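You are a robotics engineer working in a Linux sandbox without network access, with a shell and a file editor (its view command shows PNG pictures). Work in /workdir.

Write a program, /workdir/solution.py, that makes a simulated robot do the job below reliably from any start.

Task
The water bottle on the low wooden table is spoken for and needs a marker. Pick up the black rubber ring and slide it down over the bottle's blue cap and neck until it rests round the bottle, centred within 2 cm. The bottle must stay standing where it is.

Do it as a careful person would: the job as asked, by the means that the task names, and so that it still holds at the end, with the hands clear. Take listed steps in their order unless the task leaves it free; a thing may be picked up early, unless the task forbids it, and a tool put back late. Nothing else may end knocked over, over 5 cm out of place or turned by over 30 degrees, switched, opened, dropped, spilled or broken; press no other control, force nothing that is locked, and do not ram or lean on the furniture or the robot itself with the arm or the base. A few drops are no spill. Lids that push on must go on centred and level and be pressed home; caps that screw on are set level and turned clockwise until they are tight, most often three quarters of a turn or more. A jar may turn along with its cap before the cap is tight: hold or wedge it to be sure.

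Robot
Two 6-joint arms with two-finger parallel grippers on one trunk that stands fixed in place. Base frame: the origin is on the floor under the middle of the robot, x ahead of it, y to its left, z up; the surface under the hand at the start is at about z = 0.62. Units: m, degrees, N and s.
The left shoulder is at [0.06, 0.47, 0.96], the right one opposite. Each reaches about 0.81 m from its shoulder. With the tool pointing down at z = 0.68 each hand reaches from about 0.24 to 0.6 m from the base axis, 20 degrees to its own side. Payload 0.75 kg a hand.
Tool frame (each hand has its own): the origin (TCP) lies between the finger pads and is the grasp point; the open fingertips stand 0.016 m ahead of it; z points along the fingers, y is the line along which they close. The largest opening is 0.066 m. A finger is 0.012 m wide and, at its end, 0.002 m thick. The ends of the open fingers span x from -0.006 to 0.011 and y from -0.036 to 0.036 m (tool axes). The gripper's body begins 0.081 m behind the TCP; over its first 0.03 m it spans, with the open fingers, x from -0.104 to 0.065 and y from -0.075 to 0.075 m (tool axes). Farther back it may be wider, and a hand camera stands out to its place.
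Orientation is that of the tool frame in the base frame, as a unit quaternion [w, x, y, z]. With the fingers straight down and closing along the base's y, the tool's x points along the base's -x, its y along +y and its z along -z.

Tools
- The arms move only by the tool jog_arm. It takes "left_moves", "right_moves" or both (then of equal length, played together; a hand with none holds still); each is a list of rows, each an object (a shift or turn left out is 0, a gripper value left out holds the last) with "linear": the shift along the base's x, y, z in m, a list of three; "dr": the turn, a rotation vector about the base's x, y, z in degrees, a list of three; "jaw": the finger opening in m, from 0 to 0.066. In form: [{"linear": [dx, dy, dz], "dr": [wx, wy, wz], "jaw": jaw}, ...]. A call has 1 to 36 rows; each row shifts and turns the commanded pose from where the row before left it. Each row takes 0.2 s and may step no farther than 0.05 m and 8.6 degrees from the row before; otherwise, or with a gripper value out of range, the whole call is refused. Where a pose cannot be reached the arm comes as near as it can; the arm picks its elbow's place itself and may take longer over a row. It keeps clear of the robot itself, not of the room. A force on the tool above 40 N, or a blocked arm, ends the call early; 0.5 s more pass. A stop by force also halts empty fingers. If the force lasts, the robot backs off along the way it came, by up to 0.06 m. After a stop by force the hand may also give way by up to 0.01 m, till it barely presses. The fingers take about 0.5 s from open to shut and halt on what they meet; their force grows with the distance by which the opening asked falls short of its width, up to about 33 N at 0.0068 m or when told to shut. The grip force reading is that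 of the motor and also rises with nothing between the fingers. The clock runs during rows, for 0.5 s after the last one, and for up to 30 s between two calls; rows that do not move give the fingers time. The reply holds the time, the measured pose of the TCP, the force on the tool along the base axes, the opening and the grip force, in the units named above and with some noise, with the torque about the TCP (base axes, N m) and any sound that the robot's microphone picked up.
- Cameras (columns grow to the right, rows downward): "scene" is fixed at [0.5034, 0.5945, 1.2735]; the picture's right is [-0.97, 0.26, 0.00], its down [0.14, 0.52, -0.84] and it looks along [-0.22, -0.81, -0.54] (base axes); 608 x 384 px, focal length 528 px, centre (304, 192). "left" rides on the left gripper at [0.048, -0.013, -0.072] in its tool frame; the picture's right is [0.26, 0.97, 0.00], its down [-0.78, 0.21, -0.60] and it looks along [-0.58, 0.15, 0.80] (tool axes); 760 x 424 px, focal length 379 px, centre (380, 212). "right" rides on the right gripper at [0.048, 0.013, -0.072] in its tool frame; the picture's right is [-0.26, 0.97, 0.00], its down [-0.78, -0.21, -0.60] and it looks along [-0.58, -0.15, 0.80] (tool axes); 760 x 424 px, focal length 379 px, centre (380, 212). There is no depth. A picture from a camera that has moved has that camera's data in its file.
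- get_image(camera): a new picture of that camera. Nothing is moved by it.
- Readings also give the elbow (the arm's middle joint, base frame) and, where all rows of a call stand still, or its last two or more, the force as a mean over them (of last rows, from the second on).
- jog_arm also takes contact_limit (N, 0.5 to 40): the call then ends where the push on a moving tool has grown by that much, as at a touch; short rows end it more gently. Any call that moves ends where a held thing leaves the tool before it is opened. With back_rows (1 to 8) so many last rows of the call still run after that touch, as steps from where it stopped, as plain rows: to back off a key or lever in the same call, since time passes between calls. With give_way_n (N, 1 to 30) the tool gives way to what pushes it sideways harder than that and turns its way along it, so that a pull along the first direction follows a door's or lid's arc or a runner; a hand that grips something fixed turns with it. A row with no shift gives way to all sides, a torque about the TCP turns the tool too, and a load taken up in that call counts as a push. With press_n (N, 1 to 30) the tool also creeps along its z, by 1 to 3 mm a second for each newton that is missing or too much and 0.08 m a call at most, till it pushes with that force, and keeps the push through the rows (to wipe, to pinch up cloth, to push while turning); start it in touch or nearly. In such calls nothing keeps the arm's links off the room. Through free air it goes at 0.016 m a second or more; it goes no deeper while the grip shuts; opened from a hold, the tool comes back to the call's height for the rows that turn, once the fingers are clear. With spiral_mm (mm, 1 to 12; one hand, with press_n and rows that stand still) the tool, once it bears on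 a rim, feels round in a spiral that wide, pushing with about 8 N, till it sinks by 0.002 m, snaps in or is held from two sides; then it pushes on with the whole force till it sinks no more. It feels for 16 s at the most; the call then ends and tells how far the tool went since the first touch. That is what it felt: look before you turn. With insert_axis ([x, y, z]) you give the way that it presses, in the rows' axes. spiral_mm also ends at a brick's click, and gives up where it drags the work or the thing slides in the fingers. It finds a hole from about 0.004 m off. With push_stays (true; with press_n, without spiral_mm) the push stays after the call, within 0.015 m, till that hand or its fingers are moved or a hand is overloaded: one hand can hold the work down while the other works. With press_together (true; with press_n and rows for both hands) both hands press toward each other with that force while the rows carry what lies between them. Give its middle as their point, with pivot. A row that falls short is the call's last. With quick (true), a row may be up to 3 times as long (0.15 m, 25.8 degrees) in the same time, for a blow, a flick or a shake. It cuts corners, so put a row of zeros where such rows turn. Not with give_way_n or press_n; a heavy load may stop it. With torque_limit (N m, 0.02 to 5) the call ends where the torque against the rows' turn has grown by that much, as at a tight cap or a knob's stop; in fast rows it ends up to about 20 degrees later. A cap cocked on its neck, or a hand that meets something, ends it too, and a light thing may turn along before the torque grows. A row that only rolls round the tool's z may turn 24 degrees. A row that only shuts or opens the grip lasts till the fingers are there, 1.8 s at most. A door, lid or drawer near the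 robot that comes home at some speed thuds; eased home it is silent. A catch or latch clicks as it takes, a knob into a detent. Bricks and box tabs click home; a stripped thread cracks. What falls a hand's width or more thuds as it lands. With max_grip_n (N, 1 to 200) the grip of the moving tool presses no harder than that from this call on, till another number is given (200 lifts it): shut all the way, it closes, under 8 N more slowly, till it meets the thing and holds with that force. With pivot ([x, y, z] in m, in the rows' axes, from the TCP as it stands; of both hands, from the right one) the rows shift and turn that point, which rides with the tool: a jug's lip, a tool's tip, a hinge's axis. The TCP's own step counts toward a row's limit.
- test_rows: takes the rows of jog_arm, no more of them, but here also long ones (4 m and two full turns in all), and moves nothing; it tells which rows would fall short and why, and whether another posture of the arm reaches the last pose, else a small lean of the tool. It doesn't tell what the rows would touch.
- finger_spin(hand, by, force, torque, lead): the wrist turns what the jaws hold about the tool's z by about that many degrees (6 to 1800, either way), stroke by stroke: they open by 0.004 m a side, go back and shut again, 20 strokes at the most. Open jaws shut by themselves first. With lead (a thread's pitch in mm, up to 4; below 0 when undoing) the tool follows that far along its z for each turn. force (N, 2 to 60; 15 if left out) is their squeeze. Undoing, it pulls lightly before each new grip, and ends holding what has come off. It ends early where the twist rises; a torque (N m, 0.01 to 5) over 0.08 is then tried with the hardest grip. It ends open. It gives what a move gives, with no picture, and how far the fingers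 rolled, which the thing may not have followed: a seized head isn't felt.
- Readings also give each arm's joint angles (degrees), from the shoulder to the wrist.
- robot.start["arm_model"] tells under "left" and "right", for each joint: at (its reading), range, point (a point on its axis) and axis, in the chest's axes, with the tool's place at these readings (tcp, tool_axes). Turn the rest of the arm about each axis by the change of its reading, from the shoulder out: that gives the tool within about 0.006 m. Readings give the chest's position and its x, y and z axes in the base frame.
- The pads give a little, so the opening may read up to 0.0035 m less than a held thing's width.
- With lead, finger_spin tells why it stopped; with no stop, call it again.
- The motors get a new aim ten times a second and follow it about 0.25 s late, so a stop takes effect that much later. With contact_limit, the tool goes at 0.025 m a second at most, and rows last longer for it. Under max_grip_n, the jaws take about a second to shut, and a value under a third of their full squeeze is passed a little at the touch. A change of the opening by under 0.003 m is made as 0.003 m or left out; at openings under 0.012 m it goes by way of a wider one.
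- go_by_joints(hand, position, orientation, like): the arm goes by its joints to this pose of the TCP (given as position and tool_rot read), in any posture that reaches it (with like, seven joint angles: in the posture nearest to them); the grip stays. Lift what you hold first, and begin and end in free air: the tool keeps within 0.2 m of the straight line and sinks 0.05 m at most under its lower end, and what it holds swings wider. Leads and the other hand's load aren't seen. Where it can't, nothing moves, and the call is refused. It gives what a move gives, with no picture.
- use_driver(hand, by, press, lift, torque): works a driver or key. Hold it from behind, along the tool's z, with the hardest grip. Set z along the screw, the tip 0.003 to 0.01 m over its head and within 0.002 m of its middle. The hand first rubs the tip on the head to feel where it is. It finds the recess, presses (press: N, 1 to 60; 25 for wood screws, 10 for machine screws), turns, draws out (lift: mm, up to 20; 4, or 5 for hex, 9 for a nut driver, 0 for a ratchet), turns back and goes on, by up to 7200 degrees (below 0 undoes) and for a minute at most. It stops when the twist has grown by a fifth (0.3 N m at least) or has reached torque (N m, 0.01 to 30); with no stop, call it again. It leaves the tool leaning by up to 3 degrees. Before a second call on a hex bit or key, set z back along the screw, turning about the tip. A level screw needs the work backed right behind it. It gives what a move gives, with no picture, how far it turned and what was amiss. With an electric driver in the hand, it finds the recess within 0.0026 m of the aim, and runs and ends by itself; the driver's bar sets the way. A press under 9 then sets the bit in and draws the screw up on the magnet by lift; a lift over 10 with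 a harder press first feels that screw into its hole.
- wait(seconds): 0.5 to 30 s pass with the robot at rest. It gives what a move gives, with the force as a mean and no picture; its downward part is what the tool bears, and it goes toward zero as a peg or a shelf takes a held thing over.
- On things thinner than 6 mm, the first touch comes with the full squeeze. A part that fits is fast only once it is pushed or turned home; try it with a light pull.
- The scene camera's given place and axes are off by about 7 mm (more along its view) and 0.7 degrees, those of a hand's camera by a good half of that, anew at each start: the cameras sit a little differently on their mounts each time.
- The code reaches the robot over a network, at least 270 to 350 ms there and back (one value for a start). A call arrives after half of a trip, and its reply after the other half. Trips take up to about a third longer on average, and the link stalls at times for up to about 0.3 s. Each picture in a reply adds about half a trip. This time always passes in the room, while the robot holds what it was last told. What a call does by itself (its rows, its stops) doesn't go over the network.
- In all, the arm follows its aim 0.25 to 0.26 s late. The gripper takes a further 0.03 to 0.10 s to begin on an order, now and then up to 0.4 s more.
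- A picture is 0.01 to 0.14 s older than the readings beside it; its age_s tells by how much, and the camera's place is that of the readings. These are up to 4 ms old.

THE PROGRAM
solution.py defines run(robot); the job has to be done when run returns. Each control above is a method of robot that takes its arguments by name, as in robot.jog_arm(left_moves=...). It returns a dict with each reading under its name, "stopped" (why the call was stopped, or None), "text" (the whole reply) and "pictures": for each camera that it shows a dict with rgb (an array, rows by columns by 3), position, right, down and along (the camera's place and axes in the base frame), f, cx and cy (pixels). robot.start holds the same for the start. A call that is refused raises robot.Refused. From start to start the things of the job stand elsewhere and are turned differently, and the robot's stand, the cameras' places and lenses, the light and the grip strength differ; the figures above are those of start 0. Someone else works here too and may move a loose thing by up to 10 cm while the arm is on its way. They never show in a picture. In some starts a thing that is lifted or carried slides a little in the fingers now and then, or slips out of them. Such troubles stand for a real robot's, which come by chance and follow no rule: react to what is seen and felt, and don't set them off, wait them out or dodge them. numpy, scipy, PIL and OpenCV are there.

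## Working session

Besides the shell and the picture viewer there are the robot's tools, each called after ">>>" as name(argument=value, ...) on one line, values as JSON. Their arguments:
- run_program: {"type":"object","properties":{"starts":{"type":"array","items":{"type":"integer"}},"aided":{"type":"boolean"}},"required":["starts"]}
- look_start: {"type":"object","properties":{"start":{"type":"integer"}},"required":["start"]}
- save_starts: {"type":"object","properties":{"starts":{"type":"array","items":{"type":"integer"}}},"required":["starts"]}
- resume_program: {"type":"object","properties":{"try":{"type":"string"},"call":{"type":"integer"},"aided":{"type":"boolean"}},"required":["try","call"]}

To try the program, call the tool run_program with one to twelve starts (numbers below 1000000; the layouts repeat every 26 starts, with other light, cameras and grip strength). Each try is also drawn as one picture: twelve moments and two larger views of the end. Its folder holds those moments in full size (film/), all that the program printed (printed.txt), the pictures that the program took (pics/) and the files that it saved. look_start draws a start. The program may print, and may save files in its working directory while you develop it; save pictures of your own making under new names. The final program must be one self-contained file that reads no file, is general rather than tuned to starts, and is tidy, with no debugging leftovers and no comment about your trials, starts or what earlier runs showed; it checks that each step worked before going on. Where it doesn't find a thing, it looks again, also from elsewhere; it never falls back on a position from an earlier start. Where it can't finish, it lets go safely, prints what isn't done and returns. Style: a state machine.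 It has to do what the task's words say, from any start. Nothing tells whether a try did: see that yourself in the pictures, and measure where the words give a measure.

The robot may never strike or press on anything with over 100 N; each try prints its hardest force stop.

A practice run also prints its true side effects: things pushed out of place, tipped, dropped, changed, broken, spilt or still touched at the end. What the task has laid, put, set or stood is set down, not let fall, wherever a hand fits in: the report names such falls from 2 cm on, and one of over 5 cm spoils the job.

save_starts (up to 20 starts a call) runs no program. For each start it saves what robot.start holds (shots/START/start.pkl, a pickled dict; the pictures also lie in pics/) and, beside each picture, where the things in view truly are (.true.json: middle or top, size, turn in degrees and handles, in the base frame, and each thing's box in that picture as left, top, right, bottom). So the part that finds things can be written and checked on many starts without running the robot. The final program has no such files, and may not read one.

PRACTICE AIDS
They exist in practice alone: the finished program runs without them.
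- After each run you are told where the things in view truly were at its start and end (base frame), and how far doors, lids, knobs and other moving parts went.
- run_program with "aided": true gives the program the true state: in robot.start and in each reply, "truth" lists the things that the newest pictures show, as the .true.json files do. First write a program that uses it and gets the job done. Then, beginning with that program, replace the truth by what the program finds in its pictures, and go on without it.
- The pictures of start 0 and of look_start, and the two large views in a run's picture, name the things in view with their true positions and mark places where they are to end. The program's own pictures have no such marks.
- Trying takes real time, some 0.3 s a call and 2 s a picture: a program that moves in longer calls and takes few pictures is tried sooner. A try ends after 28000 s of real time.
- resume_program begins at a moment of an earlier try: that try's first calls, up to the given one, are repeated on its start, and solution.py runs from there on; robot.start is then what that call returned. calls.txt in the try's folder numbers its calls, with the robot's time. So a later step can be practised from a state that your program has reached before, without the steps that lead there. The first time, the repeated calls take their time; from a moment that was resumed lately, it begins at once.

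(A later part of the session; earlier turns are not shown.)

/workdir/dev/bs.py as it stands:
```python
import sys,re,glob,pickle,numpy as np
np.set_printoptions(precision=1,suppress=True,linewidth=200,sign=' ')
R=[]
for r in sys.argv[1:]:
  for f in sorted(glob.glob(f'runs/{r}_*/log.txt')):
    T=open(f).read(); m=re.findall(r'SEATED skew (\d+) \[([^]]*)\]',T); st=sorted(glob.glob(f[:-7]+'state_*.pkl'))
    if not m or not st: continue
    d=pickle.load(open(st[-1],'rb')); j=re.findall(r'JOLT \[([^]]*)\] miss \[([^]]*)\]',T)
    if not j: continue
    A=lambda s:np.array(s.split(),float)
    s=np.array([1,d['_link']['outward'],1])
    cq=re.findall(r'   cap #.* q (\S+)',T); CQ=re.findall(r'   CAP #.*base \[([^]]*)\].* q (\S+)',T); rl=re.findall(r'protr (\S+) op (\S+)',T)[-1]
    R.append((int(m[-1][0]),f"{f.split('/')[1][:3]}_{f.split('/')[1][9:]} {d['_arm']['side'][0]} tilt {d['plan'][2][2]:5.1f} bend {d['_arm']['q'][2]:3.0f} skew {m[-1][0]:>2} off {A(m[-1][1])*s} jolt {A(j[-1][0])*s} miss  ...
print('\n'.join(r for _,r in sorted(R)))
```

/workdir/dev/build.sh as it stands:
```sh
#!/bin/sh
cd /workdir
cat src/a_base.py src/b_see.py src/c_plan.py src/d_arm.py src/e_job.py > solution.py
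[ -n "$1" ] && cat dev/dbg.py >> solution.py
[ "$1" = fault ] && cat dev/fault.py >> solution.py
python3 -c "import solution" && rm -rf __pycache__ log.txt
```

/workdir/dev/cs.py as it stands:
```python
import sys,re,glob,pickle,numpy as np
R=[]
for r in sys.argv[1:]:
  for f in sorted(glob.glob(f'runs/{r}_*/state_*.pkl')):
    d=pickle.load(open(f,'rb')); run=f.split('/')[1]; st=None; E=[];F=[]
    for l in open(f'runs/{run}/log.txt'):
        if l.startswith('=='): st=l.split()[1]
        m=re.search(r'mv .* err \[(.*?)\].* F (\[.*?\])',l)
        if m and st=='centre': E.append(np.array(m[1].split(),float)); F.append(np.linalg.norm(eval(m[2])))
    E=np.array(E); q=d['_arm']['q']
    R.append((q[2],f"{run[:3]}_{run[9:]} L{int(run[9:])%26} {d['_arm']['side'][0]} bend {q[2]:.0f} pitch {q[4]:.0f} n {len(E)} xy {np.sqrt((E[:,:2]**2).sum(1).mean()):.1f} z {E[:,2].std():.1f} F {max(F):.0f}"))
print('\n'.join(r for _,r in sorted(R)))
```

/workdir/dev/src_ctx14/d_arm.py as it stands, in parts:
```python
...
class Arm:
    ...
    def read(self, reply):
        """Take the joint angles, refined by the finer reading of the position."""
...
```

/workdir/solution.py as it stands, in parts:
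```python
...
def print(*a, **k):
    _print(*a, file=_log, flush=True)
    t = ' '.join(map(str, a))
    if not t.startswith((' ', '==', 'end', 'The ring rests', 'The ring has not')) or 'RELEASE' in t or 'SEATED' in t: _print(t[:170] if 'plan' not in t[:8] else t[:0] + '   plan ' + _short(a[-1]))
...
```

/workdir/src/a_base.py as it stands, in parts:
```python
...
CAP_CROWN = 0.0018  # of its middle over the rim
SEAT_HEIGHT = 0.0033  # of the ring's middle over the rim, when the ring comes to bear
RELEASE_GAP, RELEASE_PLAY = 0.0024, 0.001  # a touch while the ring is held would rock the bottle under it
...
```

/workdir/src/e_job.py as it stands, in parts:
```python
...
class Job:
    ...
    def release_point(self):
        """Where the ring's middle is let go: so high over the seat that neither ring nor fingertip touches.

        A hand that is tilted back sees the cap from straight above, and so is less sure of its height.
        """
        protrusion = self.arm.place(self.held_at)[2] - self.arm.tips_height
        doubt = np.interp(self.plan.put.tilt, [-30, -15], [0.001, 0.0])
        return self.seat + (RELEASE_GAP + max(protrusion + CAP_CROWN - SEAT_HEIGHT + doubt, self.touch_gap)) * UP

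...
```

```bash
cd /workdir && python3 - <<'E'
p='src/e_job.py'; s=open(p).read()
a="(RELEASE_GAP + max(protrusion + CAP_CROWN - SEAT_HEIGHT + doubt, self.touch_gap))"
b="(RELEASE_GAP + doubt + max(protrusion + CAP_CROWN - SEAT_HEIGHT, self.touch_gap))"
assert a in s; open(p,'w').write(s.replace(a,b))
E
awk 'length>120{print FILENAME": "FNR}' src/*.py; sh dev/build.sh dev && echo built; cat src/b_see.py
```

```text
built
# ------------------------------------------------------------------ finding things in pictures

class View:
    """A picture with its camera. Points called local are in the camera's axes."""

    def __init__(self, picture):
        self.rgb = np.asarray(picture["rgb"], np.float32)
        self.origin = np.array(picture["position"], float)
        self.axes = Rotation.from_matrix(
            np.column_stack([picture["right"], picture["down"], picture["along"]])).as_matrix()
        self.focal = picture["f"]
        self.centre = np.array([picture["cx"], picture["cy"]]) - 0.5

    def turn_about(self, pivot, rotation):
        self.origin = pivot + rotation @ (self.origin - pivot)
        self.axes = rotation @ self.axes

    def local(self, points):
        return (points - self.origin) @ self.axes

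    def base(self, local):
        return self.origin + local @ self.axes.T

    def pixels(self, local):
        return local[..., :2] / np.maximum(local[..., 2:], 1e-3) * self.focal + self.centre

    def ray(self, pixel):
        return np.append((pixel - self.centre) / self.focal, 1.0)

    def on_level(self, pixel, z):
        """Where a pixel's ray meets the height z, or None."""
        way = self.axes @ self.ray(pixel)
        distance = (z - self.origin[2]) / way[2] if way[2] < 0 else -1
        return self.origin + distance * way if distance > 0 else None

    def sample(self, image, pixels):
        """An image's values at a grid of pixels, and which of these lie inside the picture."""
        inside = ((pixels >= 0) & (pixels <= np.array(image.shape[1::-1]) - 1)).all(-1)
        pixels = np.clip(pixels, -10, 1e4).astype(np.float32)
        return cv2.remap(image, pixels[..., 0], pixels[..., 1], cv2.INTER_CUBIC), inside

    def shows(self, pixels, hidden):
        """Which of a list of pixels are not hidden."""
        return self.sample(hidden, pixels[None])[0][0] < 0.5


MAP_STEP = 0.0015
MAP = np.stack(np.meshgrid(np.arange(0.12, 0.78, MAP_STEP), np.arange(-0.6, 0.7, MAP_STEP), RING_Z,
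                           indexing="ij"), -1)[:, :, 0]


def table_map(view):
    """The picture as seen straight down on the table, and which parts of that the camera sees."""
    return view.sample(view.rgb, view.pixels(view.local(MAP)))


def find_ring(view, least_score=1.05):
    """The place on the table of a black circle of the ring's size, lighter inside and out, or None."""
    top, seen = table_map(view)
    light = np.where(seen, np.log(np.clip(top[..., 0], 0, 255) + 12), np.nan).astype(np.float32)
    darkest = cv2.erode(np.where(seen, light, 9), np.ones((3, 3), np.uint8))

    def shifted(image, radius, angle):
        offset = np.round(radius / MAP_STEP * np.array([np.cos(angle), np.sin(angle)])).astype(int)
        return np.roll(image, -offset, (0, 1))

    total, count = np.zeros(seen.shape), np.zeros(seen.shape)
    for angle in np.linspace(0, 2 * np.pi, 20, endpoint=False):
        around = np.minimum(shifted(light, 0.0235, angle), shifted(light, 0.006, angle))
        contrast = np.clip(around - shifted(darkest, RING_RADIUS, angle), -0.3, 1.2)
        total += np.nan_to_num(contrast)
        count += np.isfinite(contrast)
    score = ndimage.uniform_filter(total / np.maximum(count, 11), 3)
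    best = np.unravel_index(score.argmax(), score.shape)
    return MAP[best].copy() if score[best] > least_score else None


def is_blue(colours):
    red, green, blue = np.moveaxis(colours, -1, 0)
    return (blue - red > np.minimum(0.25 * (blue + red) + 5, 60)) & (blue > 0.9 * green)


def shows_cap(view, place, hidden):
    """Whether the picture has the cap's colour around a place on its top, as far as that is not hidden."""
    steps = np.linspace(-0.009, 0.009, 13)
    pixels = view.pixels(view.local(place + grid(steps, steps, [0])[None]))
    colours, inside = view.sample(view.rgb, pixels)
    seen = inside & view.shows(pixels[0], hidden)
    return (is_blue(colours) & seen).sum() >= 0.4 * seen.sum()


def find_cap(view):
    """The place of the cap: a blue spot of its size at its height, with a pale neck below. Or None."""
    labels, _ = ndimage.label(ndimage.binary_opening(is_blue(cv2.GaussianBlur(view.rgb, (0, 0), 0.8))))
    found = []
    for number, box in enumerate(ndimage.find_objects(labels), 1):
        rows, columns = np.nonzero(labels[box] == number)
        pixel = np.array([columns.mean() + box[1].start, rows.mean() + box[0].start])
        place = view.on_level(pixel, CAP_Z - 0.002)
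        if place is None or not (0.15 < place[0] < 0.8 and abs(place[1]) < 0.7):
            continue
        radius = CAP_TOP_RADIUS * view.focal / view.local(place)[2]
        size = len(rows) / (np.pi * radius ** 2 * unit(view.origin - place)[2])
        body = place - np.linspace(0.03, 0.09, 7)[None, :, None] * UP
        colours, inside = view.sample(view.rgb, view.pixels(view.local(body)))
        pale = (colours[..., 2] > 0.8 * colours[..., 0]) & (colours.min(-1) > 70)
        if 0.45 < size < 2.2:
            found.append((abs(np.log(size)) + 1.5 * (inside & ~pale).mean(), place))
    misfit, place = min(found, key=lambda option: option[0], default=(np.inf, None))
    return np.array([place[0], place[1], CAP_Z]) if misfit < 1.4 else None


def find_free_spots(view, ring):
    """Spots between the two arms that the picture shows to be bare table for 6 cm around."""
    top, seen = table_map(view)
    from_ring = np.linalg.norm(MAP - ring, axis=-1)
    beside_ring = seen & (from_ring > 0.035) & (from_ring < 0.06)
    if not beside_ring.any():
        return []
    tone = np.log(np.clip(cv2.blur(top, (3, 3)), 0, 255) + 10)
    tone -= np.median(tone[beside_ring], 0)
    wood = seen & (np.abs(tone.mean(-1)) < 0.45) & (np.abs(tone[..., 0] - tone[..., 1]) < 0.11)
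    wood &= np.abs(tone[..., 0] - tone[..., 2]) < 0.3
    free = ndimage.distance_transform_edt(wood | (from_ring < 0.035)) * MAP_STEP > 0.06
    free &= (np.abs(MAP[..., 1]) < 0.3) & (MAP[..., 0] > 0.25) & (MAP[..., 0] < 0.52) & (from_ring > 0.04)
    return list(MAP[::14, ::14][free[::14, ::14]])


# ------------------------------------------------------------------ measuring ring, cap and fingertips

# A fitted thing, in the camera's axes. Quality is the share of its outline that the picture bears out.
Fit = namedtuple("Fit", "centre normal shape quality", defaults=((), 0.0))

# How firmly a fit keeps to its start, in pixels per unit: the normal's tilts about x and y, the shape's
# numbers, the centre's height along the normal, its depth in the picture, and the common bias of all edges.
Stiffness = namedtuple("Stiffness", "tilts shape height depth bias", defaults=(1e4, 0, 0, 1))
RING_LYING = Stiffness(tilts=20)
RING_HELD = Stiffness(tilts=20, depth=2000)
RING_LOOSE = Stiffness(tilts=2)
CAP_FAR = Stiffness(tilts=30, shape=1, height=400, bias=30)
CAP_NEAR = Stiffness(tilts=1000, shape=1, height=400, bias=30)
CAP_COVERED = Stiffness(tilts=1e5, shape=100, height=1e4, bias=30)
FINGERS = Stiffness(tilts=60, shape=1e6, bias=30)

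RING_SECTION = np.array([(a * r, b * h) for a in (-1, 1) for b in (-1, 1) for r, h in
                         ((RING_HALF, RING_HALF - RING_CHAMFER), (RING_HALF - RING_CHAMFER, RING_HALF))])
RING_SPOKES = np.linspace(0, 2 * np.pi, 80, endpoint=False)
FINGER_EDGES = np.array([[(0.0099, 0.0127, -0.025), (0.005, 0.0016, 0)], [(0.005, 0, 0), (-0.005, 0, 0)],
                         [(-0.005, 0, 0), (-0.0138, 0.0023, -0.025)]])  # from the middle of a finger's end
RIGHT = np.array([1.0, 0.0, 0.0])  # in the picture
EDGE_STEP, EDGE_SIDE = 0.25, 8  # pixels between samples across an edge; samples to either side of it


def outward_normals(tangents, points):
    normals = unit(tangents[:, ::-1] * [1, -1])
    return normals * np.sign(((points - points.mean(0)) * normals).sum())


def ring_outline(view, centre, axes):
    """Pixels of the ring's outer and inner edge, and their normals, which point away from the rubber."""
    spokes = np.column_stack([np.cos(RING_SPOKES), np.sin(RING_SPOKES)]) @ axes[:, :2].T
    middle = view.pixels(centre + RING_RADIUS * spokes)
    normals = outward_normals(np.roll(middle, -1, 0) - np.roll(middle, 1, 0), middle)
    corners = view.pixels(centre + spokes[:, None] * (RING_RADIUS + RING_SECTION[:, :1])
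                          + RING_SECTION[:, 1:] * axes[:, 2])
    reach, each = (corners * normals[:, None]).sum(2), np.arange(len(spokes))
    return np.r_[corners[each, reach.argmax(1)], corners[each, reach.argmin(1)]], np.r_[normals, -normals]


def cap_outline(view, centre, axes, phase):
    """Pixels of the cap's upper rim, then of its lower rim, with their outward normals."""
    angles = phase + np.arange(CAP_SIDES + 1) * 2 * np.pi / CAP_SIDES
    spokes = np.column_stack([np.cos(angles), np.sin(angles)]) @ axes[:, :2].T
    side, share = np.repeat(np.arange(CAP_SIDES), 6), np.tile(np.linspace(0.12, 0.88, 6), CAP_SIDES)[:, None]
    points, normals = [], []
    for radius, depth in ((CAP_TOP_RADIUS, 0), (CAP_SKIRT_RADIUS, CAP_HEIGHT)):
        corners = view.pixels(centre - depth * axes[:, 2] + radius * spokes)
        tangents = corners[side + 1] - corners[side]
        points.append(corners[side] + share * tangents)
        normals.append(outward_normals(tangents, points[-1]))
    return np.concatenate(points), np.concatenate(normals)


def finger_outline(view, centre, axes, opening):
    """Pixels of the edges of both fingers near their ends, with their outward normals."""
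    points, normals = [], []
    for side in (-1, 1):
        for start, end in view.pixels(centre + ((FINGER_EDGES + [0, opening / 2, 0]) * [1, side, 1]) @ axes.T):
            points.append(np.linspace(start, end, 16)[2:-2])
            normals.append(np.tile(side * unit((end - start)[::-1] * [-1, 1]), (12, 1)))
    return np.concatenate(points), np.concatenate(normals)


def best_centre(view, image, centre, points, normals, shifts):
    """Of an outline's shifted centres, the one at which the image rises most from inside to outside."""
    centres = centre + shifts
    scales = (centre[2] / centres[:, 2])[:, None, None]
    moved = view.pixels(centres)[:, None] + scales * (points - view.pixels(centre))
    (outer, seen), (inner, _) = (view.sample(image, moved + k * normals) for k in (3, -3))
    return centres[np.nansum(np.clip(outer - inner, -0.2, 0.5) * seen, 1).argmax()]


def nearest_edges(view, image, points, normals, reach, strength):
    """The strongest edge along each normal: its pixel, its strength, and the values before and behind it."""
    steps = np.arange(-reach - EDGE_SIDE * EDGE_STEP, reach + EDGE_SIDE * EDGE_STEP + 0.01, EDGE_STEP)
    values, inside = view.sample(image, points[:, None] + steps[:, None] * normals[:, None])
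    score = strength(np.gradient(values, EDGE_STEP, axis=1))
    each, at = np.arange(len(points)), score[:, EDGE_SIDE:-EDGE_SIDE].argmax(1) + EDGE_SIDE
    before, peak, after = (score[each, at + k] for k in (-2, 0, 2))
    finer = np.clip((before - after) / np.minimum(before - 2 * peak + after, -1e-6), -2, 2) * EDGE_STEP
    edges = points + (steps[at] + finer)[:, None] * normals
    return edges, peak * inside.all(1), values[each, at - EDGE_SIDE], values[each, at + EDGE_SIDE]


def fit_outline(outline, edges_of, start, reaches, stiffness, y_axis=RIGHT):
    """Fit a centre, a normal and a shape to edges, searching ever closer to the outline."""
    axes = frame(start.normal, y_axis)

    def pose(x):
        return x[:3], axes @ Rotation.from_rotvec([x[3], x[4], 0]).as_matrix(), *x[6:]

    def misfit(x):
        gaps = (((outline(*pose(x))[0] - edges) * normals).sum(1) + x[5])[usable]
        return np.r_[gaps / np.sqrt(1 + np.abs(gaps) / max(0.4, reach / 8)),
                     stiffness.height * (x[:3] - start.centre) @ start.normal,
                     stiffness.depth * (x[2] - start.centre[2]), x[3:5] * stiffness.tilts,
                     stiffness.bias * x[5], (x[6:] - start.shape) * stiffness.shape]

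    x = np.r_[start.centre, 0, 0, 0, start.shape]
    scales = [0.001] * 3 + [0.02, 0.02, 0.5] + [0.02] * len(start.shape)
    for reach in reaches:
        points, normals = outline(*pose(x))
        edges, usable = edges_of(points, normals, reach)
        if usable.sum() < 12:
            return start._replace(quality=0.0)
        x = least_squares(misfit, x, x_scale=scales, max_nfev=15).x
    borne_out = (np.abs(misfit(x)[:usable.sum()]) < 0.55).sum() / len(usable)
    return Fit(x[:3], pose(x)[1][:, 2], x[6:], borne_out)


def hidden_pixels(view, tips, axes, opening, ring):
    """The pixels that the fingers and the ring, if given, cover, and a few more. All is in the camera's axes."""
    hidden = np.zeros(view.rgb.shape[:2], np.uint8)
    if ring is not None:
        rubber = ring_outline(view, ring.centre, frame(ring.normal, RIGHT))[0]
        cv2.fillPoly(hidden, [np.round(edge).astype(np.int32) for edge in np.split(rubber, 2)], 1)
    corners = np.concatenate([FINGER_EDGES[0], FINGER_EDGES[2]])
    corners[[0, 3]] += corners[[0, 3]] - corners[[1, 2]]
    for side in (-1, 1):
        finger = view.pixels(tips + ((corners + [0, opening / 2, 0]) * [1, side, 1]) @ axes.T)
        cv2.fillPoly(hidden, [np.round(finger).astype(np.int32)], 1)
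    return cv2.dilate(hidden, np.ones((7, 7), np.uint8)).astype(np.float32)


def fit_ring(view, start, hidden, reaches, stiffness):
    """Measure the ring where it is not hidden. Only that part of it counts for the quality."""
    image = cv2.GaussianBlur(view.rgb.max(2), (0, 0), 0.6)

    def edges_of(points, normals, reach):
        edges, peak, rubber, beyond = nearest_edges(view, image, points, normals, reach, lambda slope: slope)
        return edges, (peak > 8) & (rubber < 110) & (beyond > 1.3 * rubber + 25) & view.shows(edges, hidden)

    ring = fit_outline(partial(ring_outline, view), edges_of, start, reaches, stiffness)
    shown = view.shows(ring_outline(view, ring.centre, frame(ring.normal, RIGHT))[0], hidden).mean()
    return ring._replace(quality=ring.quality / max(shown, 0.5))


def fit_cap(view, start, hidden, stiffness):
    """Measure the cap where it is not hidden. Its shape is the turn of its corners."""
    image = cv2.GaussianBlur(view.rgb, (0, 0), 0.6)
    upper = np.arange(12 * CAP_SIDES) < 6 * CAP_SIDES

    def strength(slope):
        right_way = np.where(upper[:, None], slope[..., 2] < slope[..., 0], slope.sum(2) > 0)
        return np.linalg.norm(slope, axis=2) * right_way

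    def edges_of(points, normals, reach):
        edges, peak, within, beyond = nearest_edges(view, image, points, normals, reach, strength)
        skirt_shows = ((points - np.roll(points, len(points) // 2, 0)) * normals).sum(1) > 1.5
        usable = np.where(upper, within[:, 2] > within[:, 0] + 12, skirt_shows & (beyond[:, 0] > 80))
        return edges, usable & (peak > 6) & view.shows(edges, hidden)

    return fit_outline(partial(cap_outline, view), edges_of, start, (6, 4, 2), stiffness)


def locate_cap(view, expected, within, hidden, stiffness):
    """Search for the cap around the place where it is expected, and measure it."""
    red, _, blue = np.moveaxis(cv2.GaussianBlur(view.rgb, (0, 0), 1.5), -1, 0)
    not_blue = np.where(hidden > 0.5, np.nan, -np.clip((blue - red) / (blue + red + 40), 0, 1))
    centre, normal, steps = view.local(expected), view.axes.T @ UP, np.linspace(-within, within, 55)
    points, normals = (part[:6 * CAP_SIDES] for part in cap_outline(view, centre, frame(normal, RIGHT), 0))
    centre = best_centre(view, not_blue, centre, points, normals, grid(steps, steps, [0]) @ view.axes)
    fits = [fit_cap(view, Fit(centre, normal, [phase]), hidden, stiffness)
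            for phase in np.arange(3) * 2 * np.pi / (3 * CAP_SIDES)]
    return max(fits, key=lambda fit: fit.quality)


def locate_seated_ring(view, seat, hidden):
    """Measure the ring on the cap, where it lies level or hangs over the rim to some side. Or None."""
    headings = turn("z", np.arange(0, 360, 45)) @ [1.0, 0.0, 0.0]
    poses = [(seat, UP)] + [(seat + out * heading - down * UP, unit(UP + slope * heading)) for heading in headings
                            for out, down, slope in ((0.004, 0.002, 0.5), (0.010, 0.007, 1.5))]
    fits = [fit_ring(view, Fit(view.local(centre), view.axes.T @ normal), hidden, (14, 8, 4, 2), RING_LOOSE)
            for centre, normal in poses]
    fits = [fit for fit in fits if fit.quality > 0.35 and np.linalg.norm(view.base(fit.centre) - seat) < 0.02]
    return max(fits, key=lambda fit: fit.quality - 0.003 * angle_between(view.axes @ fit.normal, UP), default=None)


def locate_fingertips(view, expected, axes, opening):
    """Search for the middle of the open fingertips' ends, and measure it."""
    image = cv2.GaussianBlur(view.rgb.max(2), (0, 0), 0.6)
    centre, axes, steps = view.local(expected), view.axes.T @ axes, np.linspace(-0.019, 0.019, 29)
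    centre = best_centre(view, np.log(image + 10), centre, *finger_outline(view, centre, axes, opening),
                         grid(steps, steps, steps))

    def edges_of(points, normals, reach):
        edges, peak = nearest_edges(view, image, points, normals, reach, lambda slope: slope)[:2]
        return edges, peak > 6

    return fit_outline(partial(finger_outline, view), edges_of, Fit(centre, axes[:, 2], [opening]),
                       (8, 5, 3, 2), FINGERS, axes[:, 1])
```

>>> run_program(starts=[2108,2123,2105,2106,2131,2030,3015,2116,2133,2084], aided=true)

```text
start 2108: the program ran to its end; ended at 132 s after 88 calls; force stops 0; side effects: none; picture: runs/144_start2108/film.png
truly, at the start (base frame, m): rubber sealing ring middle [0.339, 0.007, 0.623], turned 46.0 degrees; water bottle middle [0.361, -0.1, 0.733], turned 115.0 degrees; copper washer middle [0.52, 0.11, 0.622], turned -135.0 degrees
truly, at the end (base frame, m): rubber sealing ring middle [0.361, -0.101, 0.849], turned 71.0 degrees; water bottle middle [0.361, -0.1, 0.733], turned 115.0 degrees
   RELEASE miss [-0.13 -0.26  4.43] checks 2 protr -0.5 op 0.0048 # 80
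   SEATED skew 3 [ 0.87  0.62 -1.  ] q 0.75  ring[0.361, -0.101, 0.849] t3 bot[0.361, -0.1] t0

start 2123: the program ran to its end; ended at 274 s after 175 calls; force stops 0; side effects: none; picture: runs/144_start2123/film.png
truly, at the start (base frame, m): rubber sealing ring middle [0.402, -0.145, 0.623], turned 146.0 degrees; water bottle middle [0.505, 0.045, 0.733], turned 61.0 degrees; copper washer middle [0.504, -0.25, 0.622], turned 90.0 degrees
truly, at the end (base frame, m): rubber sealing ring middle [0.505, 0.045, 0.849], turned -130.0 degrees; water bottle middle [0.505, 0.045, 0.733], turned 61.0 degrees
Setback: the ring has slid in the fingers.
   RELEASE miss [-0.31 -0.33  2.71] checks 3 protr -0.5 op 0.0048 # 168
   SEATED skew 1 [ 0.2  -0.52 -0.37] q 0.93  ring[0.505, 0.045, 0.849] t1 bot[0.505, 0.045] t0

start 2105: the program ran to its end; ended at 145 s after 94 calls; force stops 0; side effects: none; picture: runs/144_start2105/film.png
truly, at the start (base frame, m): rubber sealing ring middle [0.569, -0.138, 0.623], turned 132.0 degrees; water bottle middle [0.301, 0.151, 0.733], turned 45.0 degrees
truly, at the end (base frame, m): rubber sealing ring middle [0.302, 0.148, 0.847], turned 165.0 degrees; water bottle middle [0.301, 0.151, 0.733], turned 45.0 degrees
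   RELEASE miss [ 0.07 -0.34  3.75] checks 3 protr 1.5 op 0.0051 # 85
   SEATED skew 14 [-1.47  0.42  1.18] q 0.78  ring[0.302, 0.148, 0.847] t20 bot[0.301, 0.151] t0

start 2106: the program ran to its end; ended at 149 s after 94 calls; force stops 0; side effects: none; picture: runs/144_start2106/film.png
truly, at the start (base frame, m): rubber sealing ring middle [0.362, 0.0, 0.623], turned 124.0 degrees; water bottle middle [0.513, 0.015, 0.733], turned -29.0 degrees; copper washer middle [0.399, -0.187, 0.622], turned 45.0 degrees
truly, at the end (base frame, m): rubber sealing ring middle [0.512, 0.015, 0.849], turned 99.0 degrees; water bottle middle [0.513, 0.015, 0.733], turned -29.0 degrees
   RELEASE miss [-0.39  0.18  3.01] checks 2 protr 0.4 op 0.0053 # 86
   SEATED skew 1 [ 0.1  -0.51 -2.07] q 0.82  ring[0.512, 0.015, 0.849] t2 bot[0.513, 0.015] t0

start 2131: the program ran to its end; ended at 135 s after 82 calls; force stops 0; side effects: none; picture: runs/144_start2131/film.png
truly, at the start (base frame, m): rubber sealing ring middle [0.569, -0.138, 0.623], turned 132.0 degrees; water bottle middle [0.301, 0.151, 0.733], turned 45.0 degrees
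truly, at the end (base frame, m): rubber sealing ring middle [0.302, 0.152, 0.849], turned 169.0 degrees; water bottle middle [0.301, 0.151, 0.733], turned 45.0 degrees; napkin middle [0.399, 0.95, 0.622], its own corners [[0.529, 0.889, 0.621], [0.527, 0.895, 0.622], [0.521, 0.891, 0.623], [0.519, 0.887, 0.624]], 26% lying open
   RELEASE miss [ 0.03 -0.03  3.49] checks 1 protr 0.4 op 0.0053 # 74
   SEATED skew 4 [ 0.62  0.17 -0.64] q 0.81  ring[0.302, 0.152, 0.849] t3 bot[0.301, 0.151] t0

start 2030: the program ran to its end; ended at 394 s after 265 calls; force stops 0; side effects: none; picture: runs/144_start2030/film.png
truly, at the start (base frame, m): rubber sealing ring middle [0.339, 0.007, 0.623], turned 46.0 degrees; water bottle middle [0.361, -0.1, 0.733], turned 115.0 degrees; copper washer middle [0.52, 0.11, 0.622], turned -135.0 degrees
truly, at the end (base frame, m): rubber sealing ring middle [0.361, -0.102, 0.849], turned 72.0 degrees; water bottle middle [0.361, -0.1, 0.733], turned 115.0 degrees
   RELEASE miss [-0.41 -0.06  2.8 ] checks 5 protr 2.0 op 0.005 # 256
   SEATED skew 5 [ 1.02  0.41 -0.54] q 0.77  ring[0.361, -0.102, 0.849] t6 bot[0.361, -0.1] t0

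start 3015: the program ran to its end; ended at 200 s after 113 calls; force stops 0; side effects: none; picture: runs/144_start3015/film.png
truly, at the start (base frame, m): rubber sealing ring middle [0.569, -0.138, 0.623], turned 132.0 degrees; water bottle middle [0.301, 0.151, 0.733], turned 45.0 degrees
truly, at the end (base frame, m): rubber sealing ring middle [0.301, 0.151, 0.849], turned 125.0 degrees; water bottle middle [0.301, 0.151, 0.733], turned 45.0 degrees; napkin middle [0.399, 0.95, 0.622], its own corners [[0.529, 0.89, 0.621], [0.527, 0.896, 0.622], [0.521, 0.891, 0.623], [0.518, 0.887, 0.624]], 26% lying open
Setback: the plan does not suit the place where the ring truly lies.
   RELEASE miss [-0.16 -0.23  2.07] checks 1 protr 1.2 op 0.0063 # 106
   SEATED skew 1 [-0.21 -0.29  0.47] q 0.70  ring[0.301, 0.151, 0.849] t1 bot[0.301, 0.151] t0

start 2116: the program ran to its end; ended at 254 s after 151 calls; force stops 0; side effects: none; picture: runs/144_start2116/film.png
truly, at the start (base frame, m): rubber sealing ring middle [0.446, -0.115, 0.623], turned 89.0 degrees; water bottle middle [0.498, 0.064, 0.733], turned 103.0 degrees; copper washer middle [0.51, -0.188, 0.622], turned 90.0 degrees
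truly, at the end (base frame, m): rubber sealing ring middle [0.498, 0.064, 0.849], turned 118.0 degrees; water bottle middle [0.498, 0.064, 0.733], turned 103.0 degrees
   RELEASE miss [ 0.32 -0.24  1.3 ] checks 3 protr 1.2 op 0.0064 # 144
   SEATED skew 0 [-0.5  -0.1   0.13] q 0.97  ring[0.498, 0.064, 0.849] t1 bot[0.498, 0.064] t0

start 2133: the program ran to its end; ended at 139 s after 88 calls; force stops 0; side effects: none; picture: runs/144_start2133/film.png
truly, at the start (base frame, m): rubber sealing ring middle [0.355, -0.058, 0.623], turned 73.0 degrees; water bottle middle [0.524, 0.057, 0.733], turned 72.0 degrees
truly, at the end (base frame, m): rubber sealing ring middle [0.522, 0.057, 0.849], turned 91.0 degrees; water bottle middle [0.524, 0.057, 0.733], turned 72.0 degrees; napkin middle [0.549, 0.8, 0.622], its own corners [[0.679, 0.739, 0.621], [0.677, 0.745, 0.622], [0.671, 0.741, 0.623], [0.669, 0.737, 0.624]], 26% lying open
   RELEASE miss [-0.15  0.14  2.02] checks 1 protr 1.1 op 0.0051 # 80
   SEATED skew 15 [ 1.46 -0.73  0.74] q 0.87  ring[0.522, 0.057, 0.849] t16 bot[0.524, 0.057] t0

start 2084: the program ran to its end; ended at 102 s after 60 calls; force stops 0; side effects: none; picture: runs/144_start2084/film.png
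truly, at the start (base frame, m): rubber sealing ring middle [0.312, 0.096, 0.623], turned -128.0 degrees; water bottle middle [0.281, 0.175, 0.733], turned 70.0 degrees; copper washer middle [0.41, -0.077, 0.622], turned 90.0 degrees
truly, at the end (base frame, m): rubber sealing ring middle [0.281, 0.174, 0.849], turned -71.0 degrees; water bottle middle [0.281, 0.175, 0.733], turned 70.0 degrees; napkin middle [0.349, 0.85, 0.622], its own corners [[0.479, 0.789, 0.621], [0.477, 0.795, 0.622], [0.471, 0.791, 0.623], [0.469, 0.787, 0.624]], 26% lying open
   RELEASE miss [ 0.18 -0.16  3.44] checks 1 protr 0.7 op 0.0049 # 53
   SEATED skew 2 [-0.5   0.14 -0.37] q 0.66  ring[0.281, 0.174, 0.849] t2 bot[0.281, 0.175] t0
```

View /workdir/runs/144_start2105/film.png

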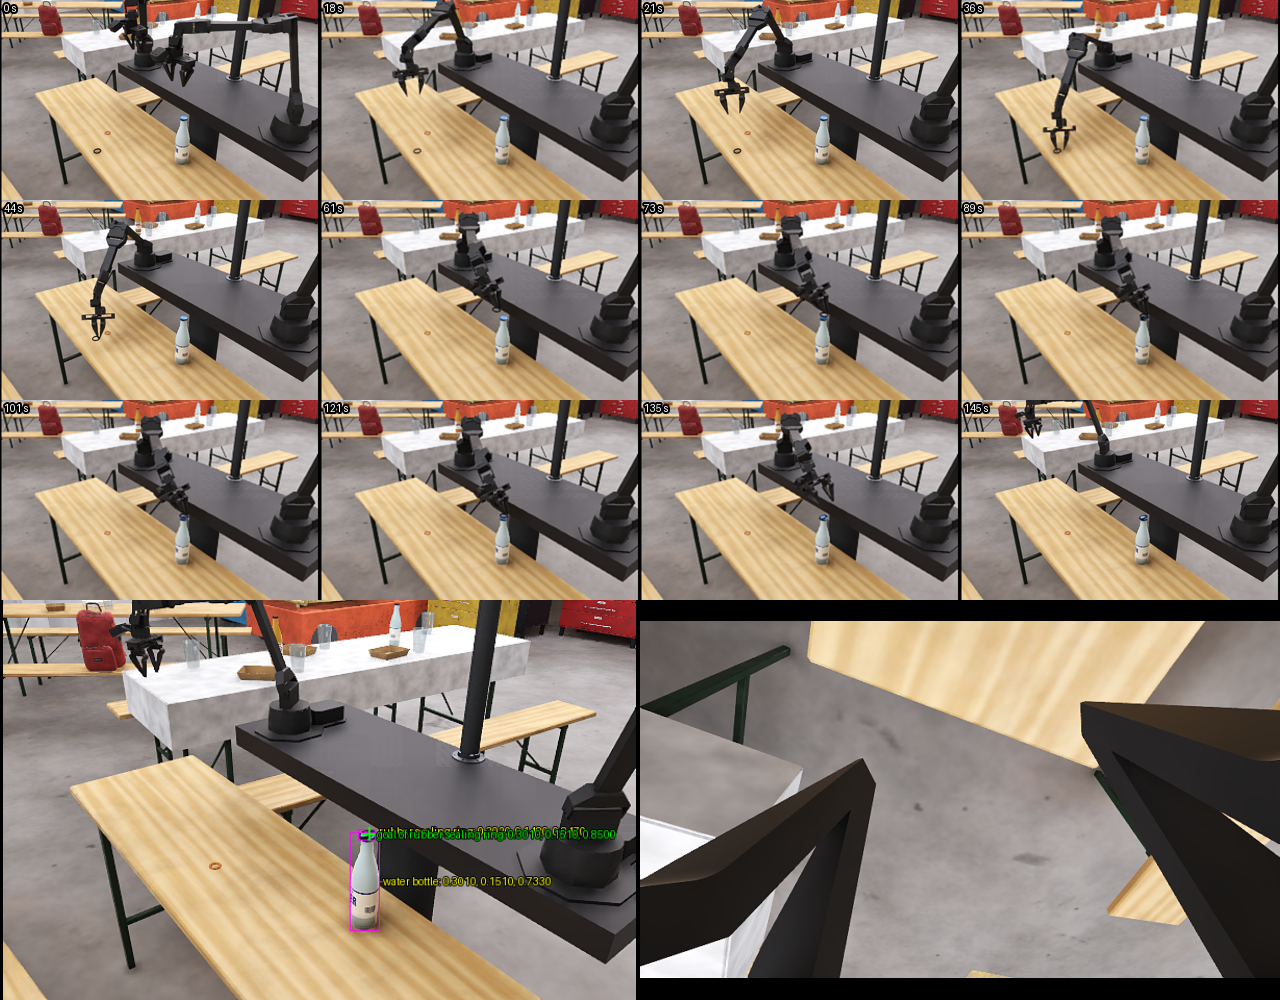

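```bash
cd /workdir && python3 dev/bs.py 144 | cut -c1-170; python3 dev/cs.py 144 | tail -14 | cut -c1-200; sh dev/build.sh && wc -l solution.py && awk 'length>120{print FILENAME": "FNR}' solution.py; python3 -m pyflakes solution.py 2>&1 | head; python3 - <<'E'
import ast,re,collections
s=open('/workdir/solution.py').read(); t=ast.parse(s)
names=set()
for n in ast.walk(t):
    if isinstance(n,(ast.FunctionDef,ast.ClassDef)): names.add(n.name)
    elif isinstance(n,ast.Name) and isinstance(n.ctx,ast.Store): names.add(n.id)
    elif isinstance(n,ast.Attribute) and isinstance(n.ctx,ast.Store): names.add(n.attr)
    elif isinstance(n,ast.arg): names.add(n.arg)
    elif isinstance(n,ast.alias): names.add(n.asname or n.name)
print('used once:',[n for n in names if len(re.findall(r'\b'+n+r'\b',s))<2])
print(re.findall(r'truth|open\(|pickle|debug|TODO|trial|sleep',s))
print(re.findall(r'\n{4,}',s).__len__())
E
```

```text
144_2116 l tilt  15.0 bend  47 skew  0 off [-0.5 -0.1  0.1] jolt [-0.1 -0.  -0. ] miss [-0.4 -0.1 -1.3] capq 0.20 0.54 d12 [-0.1  0.4  0.1] ('1.2', '0.0064')
144_2106 r tilt -32.5 bend  56 skew  1 off [ 0.1  0.5 -2.1] jolt [ 0.5  0.3 -0.3] miss [ 0.1  0.4 -3. ] capq 0.00 0.26 d12 [ 0.1  0.2 -0.8] ('0.4', '0.0053')
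144_2123 l tilt  17.5 bend  55 skew  1 off [ 0.2 -0.5 -0.4] jolt [ 1.  -0.3  0.3] miss [ 0.1 -0.4 -2.7] capq 0.31 0.53 d12 [ 0.5  0.4  0. ] ('-0.5', '0.0048')
144_3015 l tilt  15.0 bend 109 skew  1 off [-0.2 -0.3  0.5] jolt [ 0.2 -0.3 -0. ] miss [-0.1 -0.3 -2.1] capq 0.23 0.47 d12 [ 0.1 -0.2  0.3] ('1.2', '0.0063')
144_2084 l tilt -22.5 bend  77 skew  2 off [-0.5  0.1 -0.4] jolt [ 1.1 -0.1  1.5] miss [-0.2  0.1 -3.4] capq 0.00 0.30 d12 [ 0.1  0.5  0.2] ('0.7', '0.0049')
144_2108 l tilt -30.0 bend  52 skew  3 off [ 0.9  0.6 -1. ] jolt [-0.9 -0.4  0.5] miss [ 0.3  0.1 -4.4] capq 0.00 0.35 d12 [-0.5 -0.3  0.4] ('-0.5', '0.0048')
144_2131 r tilt -35.0 bend  46 skew  4 off [ 0.6 -0.2 -0.6] jolt [ 0.8  0.5 -0.3] miss [-0.  -0.  -3.5] capq 0.00 0.37 d12 [-0.1  0.1  0.1] ('0.4', '0.0053')
144_2030 l tilt -27.5 bend  48 skew  5 off [ 1.   0.4 -0.5] jolt [-0.  -0.7  0.6] miss [ 0.1  0.4 -2.8] capq 0.00 0.34 d12 [ 0.   0.   0.2] ('2.0', '0.005')
144_2105 r tilt -32.5 bend  46 skew 14 off [-1.5 -0.4  1.2] jolt [ 0.3 -0.  -1.2] miss [-0.3 -0.  -3.8] capq 0.00 0.31 d12 [-0.2 -0.3  0.4] ('1.5', '0.0051')
144_2133 l tilt  20.0 bend  50 skew 15 off [ 1.5 -0.7  0.7] jolt [-0.2  0.3 -0.1] miss [ 0.2  0.1 -2. ] capq 0.28 0.55 d12 [ 0.2  0.1  0. ] ('1.1', '0.0051')
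144_2105 L25 r bend 46 pitch 46 n 40 xy 1.0 z 1.5 F 28
144_2131 L25 r bend 46 pitch 45 n 35 xy 0.8 z 1.5 F 27
144_2116 L10 l bend 47 pitch 62 n 59 xy 0.6 z 1.6 F 28
144_2030 L2 l bend 48 pitch 50 n 200 xy 1.1 z 1.9 F 31
144_2133 L1 l bend 50 pitch 53 n 38 xy 1.0 z 1.8 F 27
144_2108 L2 l bend 52 pitch 47 n 24 xy 1.1 z 1.1 F 27
144_2123 L17 l bend 55 pitch 49 n 38 xy 1.0 z 1.6 F 24
144_2106 L0 r bend 56 pitch 34 n 32 xy 1.1 z 1.7 F 21
144_2084 L4 l bend 77 pitch 88 n 7 xy 0.6 z 0.8 F 21
144_3015 L25 l bend 109 pitch 34 n 16 xy 1.0 z 1.1 F 14
1327 solution.py
python3.13: No module named pyflakes
used once: []
[]
0
```

```bash
cd /workdir && cp solution.py dev/solution_145.py && tail -5 solution.py && md5sum solution.py
```

```text
            self.seat = self.seat + (view.base(cap.centre) - rim) * LEVEL


def run(robot):
    Job(robot).run()
8789ff3f38e6494e4bf544a066cce28a  solution.py
```

>>> run_program(starts=[3024,3025,3026,3027,3028,3029,3030,3031,3032,3033,3034,3035])

```text
start 3024: the program ran to its end; ended at 314 s after 208 calls; force stops 0; side effects: none; picture: runs/145_start3024/film.png
truly, at the start (base frame, m): rubber sealing ring middle [0.347, -0.076, 0.623], turned -61.0 degrees; water bottle middle [0.273, 0.249, 0.733], turned -76.0 degrees; copper washer middle [0.41, -0.186, 0.622], turned 90.0 degrees
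truly, at the end (base frame, m): rubber sealing ring middle [0.272, 0.248, 0.849], turned -79.0 degrees; water bottle middle [0.273, 0.249, 0.733], turned -77.0 degrees; napkin middle [0.349, 0.8, 0.622], its own corners [[0.479, 0.739, 0.621], [0.477, 0.745, 0.622], [0.471, 0.741, 0.623], [0.469, 0.737, 0.624]], 26% lying open
The ring rests on the cap, 1 mm off the bottle's axis and 4 degrees off level.
The ring has not gone down the neck: its hole is narrower than the cap.

start 3025: the program ran to its end; ended at 131 s after 84 calls; force stops 0; side effects: none; picture: runs/145_start3025/film.png
truly, at the start (base frame, m): rubber sealing ring middle [0.35, 0.002, 0.623], turned 135.0 degrees; water bottle middle [0.4, 0.184, 0.733], turned -10.0 degrees; copper washer middle [0.332, -0.2, 0.622], turned 90.0 degrees
truly, at the end (base frame, m): rubber sealing ring middle [0.401, 0.184, 0.849], turned 140.0 degrees; water bottle middle [0.4, 0.184, 0.733], turned -10.0 degrees; napkin middle [0.349, 0.9, 0.622], its own corners [[0.479, 0.839, 0.621], [0.477, 0.845, 0.622], [0.471, 0.841, 0.623], [0.469, 0.837, 0.624]], 26% lying open
The ring rests on the cap, 0 mm off the bottle's axis and 3 degrees off level.
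The ring has not gone down the neck: its hole is narrower than the cap.

start 3026: the program ran to its end; ended at 296 s after 186 calls; force stops 0; side effects: none; picture: runs/145_start3026/film.png
truly, at the start (base frame, m): rubber sealing ring middle [0.446, -0.115, 0.623], turned 89.0 degrees; water bottle middle [0.498, 0.064, 0.733], turned 103.0 degrees
truly, at the end (base frame, m): rubber sealing ring middle [0.498, 0.065, 0.849], turned 117.0 degrees; water bottle middle [0.498, 0.064, 0.733], turned 103.0 degrees
The ring rests on the cap, 0 mm off the bottle's axis and 2 degrees off level.
The ring has not gone down the neck: its hole is narrower than the cap.

start 3027: the program ran to its end; ended at 119 s after 77 calls; force stops 0; side effects: none; picture: runs/145_start3027/film.png
truly, at the start (base frame, m): rubber sealing ring middle [0.346, 0.005, 0.623], turned 155.0 degrees; water bottle middle [0.42, 0.41, 0.733], turned 156.0 degrees; copper washer middle [0.46, -0.076, 0.622], turned 90.0 degrees
truly, at the end (base frame, m): rubber sealing ring middle [0.42, 0.409, 0.849], turned 177.0 degrees; water bottle middle [0.42, 0.41, 0.733], turned 156.0 degrees; napkin middle [0.399, 0.9, 0.622], its own corners [[0.529, 0.839, 0.621], [0.527, 0.845, 0.622], [0.521, 0.841, 0.623], [0.519, 0.837, 0.624]], 26% lying open
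The ring rests on the cap, 1 mm off the bottle's axis and 5 degrees off level.
The ring has not gone down the neck: its hole is narrower than the cap.

start 3028: the program ran to its end; ended at 93 s after 55 calls; force stops 0; side effects: none; picture: runs/145_start3028/film.png
truly, at the start (base frame, m): rubber sealing ring middle [0.4, 0.089, 0.623], turned 18.0 degrees; water bottle middle [0.324, 0.18, 0.733], turned 28.0 degrees; copper washer middle [0.462, -0.2, 0.622], turned 90.0 degrees
truly, at the end (base frame, m): rubber sealing ring middle [0.324, 0.179, 0.849], turned -12.0 degrees; water bottle middle [0.324, 0.18, 0.733], turned 28.0 degrees; napkin middle [0.349, 0.9, 0.622], its own corners [[0.479, 0.839, 0.621], [0.477, 0.845, 0.622], [0.471, 0.841, 0.623], [0.469, 0.837, 0.624]], 26% lying open
The ring rests on the cap, 1 mm off the bottle's axis and 1 degrees off level.
The ring has not gone down the neck: its hole is narrower than the cap.

start 3029: the program ran to its end; ended at 252 s after 169 calls; force stops 0; side effects: none; picture: runs/145_start3029/film.png
truly, at the start (base frame, m): rubber sealing ring middle [0.466, -0.159, 0.623], turned 102.0 degrees; water bottle middle [0.332, -0.001, 0.733], turned 84.0 degrees; copper washer middle [0.235, -0.235, 0.622], turned 45.0 degrees
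truly, at the end (base frame, m): rubber sealing ring middle [0.333, -0.004, 0.848], turned 93.0 degrees; water bottle middle [0.332, -0.001, 0.733], turned 84.0 degrees
The ring rests on the cap, 2 mm off the bottle's axis and 16 degrees off level.
The ring has not gone down the neck: its hole is narrower than the cap.

start 3030: the program ran to its end; ended at 114 s after 70 calls; force stops 0; side effects: none; picture: runs/145_start3030/film.png
truly, at the start (base frame, m): rubber sealing ring middle [0.307, -0.035, 0.623], turned -121.0 degrees; water bottle middle [0.496, 0.101, 0.733], turned 124.0 degrees; copper washer middle [0.46, -0.131, 0.622], turned 90.0 degrees
truly, at the end (base frame, m): rubber sealing ring middle [0.495, 0.101, 0.849], turned -83.0 degrees; water bottle middle [0.496, 0.101, 0.733], turned 124.0 degrees
The ring rests on the cap, 1 mm off the bottle's axis and 5 degrees off level.
The ring has not gone down the neck: its hole is narrower than the cap.

start 3031: the program ran to its end; ended at 173 s after 102 calls; force stops 0; side effects: none; picture: runs/145_start3031/film.png
truly, at the start (base frame, m): rubber sealing ring middle [0.495, -0.051, 0.623], turned 39.0 degrees; water bottle middle [0.393, 0.293, 0.733], turned -33.0 degrees; copper washer middle [0.41, -0.134, 0.622], turned 90.0 degrees
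truly, at the end (base frame, m): rubber sealing ring middle [0.393, 0.292, 0.849], turned 138.0 degrees; water bottle middle [0.393, 0.293, 0.733], turned -33.0 degrees; napkin middle [0.349, 0.85, 0.622], its own corners [[0.479, 0.789, 0.621], [0.477, 0.795, 0.622], [0.471, 0.791, 0.623], [0.469, 0.787, 0.624]], 26% lying open
The ring rests on the cap, 1 mm off the bottle's axis and 1 degrees off level.
The ring has not gone down the neck: its hole is narrower than the cap.

start 3032: the program ran to its end; ended at 197 s after 120 calls; force stops 0; side effects: none; picture: runs/145_start3032/film.png
truly, at the start (base frame, m): rubber sealing ring middle [0.408, -0.172, 0.623], turned 77.0 degrees; water bottle middle [0.457, 0.088, 0.733], turned -121.0 degrees
truly, at the end (base frame, m): rubber sealing ring middle [0.457, 0.087, 0.849], turned 177.0 degrees; water bottle middle [0.457, 0.088, 0.733], turned -121.0 degrees; napkin middle [0.399, 0.95, 0.622], its own corners [[0.529, 0.889, 0.621], [0.527, 0.895, 0.622], [0.521, 0.891, 0.623], [0.519, 0.887, 0.624]], 26% lying open
The ring rests on the cap, 1 mm off the bottle's axis and 1 degrees off level.
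The ring has not gone down the neck: its hole is narrower than the cap.

start 3033: the program ran to its end; ended at 200 s after 125 calls; force stops 0; side effects: none; picture: runs/145_start3033/film.png
truly, at the start (base frame, m): rubber sealing ring middle [0.402, -0.145, 0.623], turned 146.0 degrees; water bottle middle [0.505, 0.045, 0.733], turned 61.0 degrees
truly, at the end (base frame, m): rubber sealing ring middle [0.505, 0.045, 0.849], turned -177.0 degrees; water bottle middle [0.505, 0.045, 0.733], turned 61.0 degrees; napkin middle [0.399, 0.85, 0.622], its own corners [[0.529, 0.789, 0.621], [0.527, 0.795, 0.622], [0.521, 0.791, 0.623], [0.519, 0.787, 0.624]], 26% lying open
The ring rests on the cap, 1 mm off the bottle's axis and 1 degrees off level.
The ring has not gone down the neck: its hole is narrower than the cap.

start 3034: the program ran to its end; ended at 97 s after 56 calls; force stops 0; side effects: none; picture: runs/145_start3034/film.png
truly, at the start (base frame, m): rubber sealing ring middle [0.384, 0.006, 0.623], turned -58.0 degrees; water bottle middle [0.557, 0.182, 0.733], turned 25.0 degrees; copper washer middle [0.46, -0.211, 0.622], turned 90.0 degrees
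truly, at the end (base frame, m): rubber sealing ring middle [0.557, 0.182, 0.849], turned -36.0 degrees; water bottle middle [0.557, 0.182, 0.733], turned 25.0 degrees; napkin middle [0.399, 0.8, 0.622], its own corners [[0.529, 0.739, 0.621], [0.527, 0.745, 0.622], [0.521, 0.741, 0.623], [0.519, 0.737, 0.624]], 26% lying open
The ring rests on the cap, 1 mm off the bottle's axis and 1 degrees off level.
The ring has not gone down the neck: its hole is narrower than the cap.

start 3035: the program ran to its end; ended at 168 s after 104 calls; force stops 0; side effects: none; picture: runs/145_start3035/film.png
truly, at the start (base frame, m): rubber sealing ring middle [0.439, -0.006, 0.623], turned 52.0 degrees; water bottle middle [0.343, 0.124, 0.733], turned -100.0 degrees; copper washer middle [0.41, -0.255, 0.622], turned 90.0 degrees
truly, at the end (base frame, m): rubber sealing ring middle [0.33, 0.119, 0.837], turned 72.0 degrees; water bottle middle [0.343, 0.124, 0.733], turned -101.0 degrees
Setback: the plan does not suit the place where the ring truly lies.
Setback: the right arm was stopped: stopped in row 1 (right hand): the held thing left the tool; the commanded pose is now the measured one.
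Setback: the ring is not in the fingers.
Not done: the ring hangs on the cap's rim, 14 mm off the bottle's axis and 73 degrees off level.
The ring has not gone down the neck: its hole is narrower than the cap.
```

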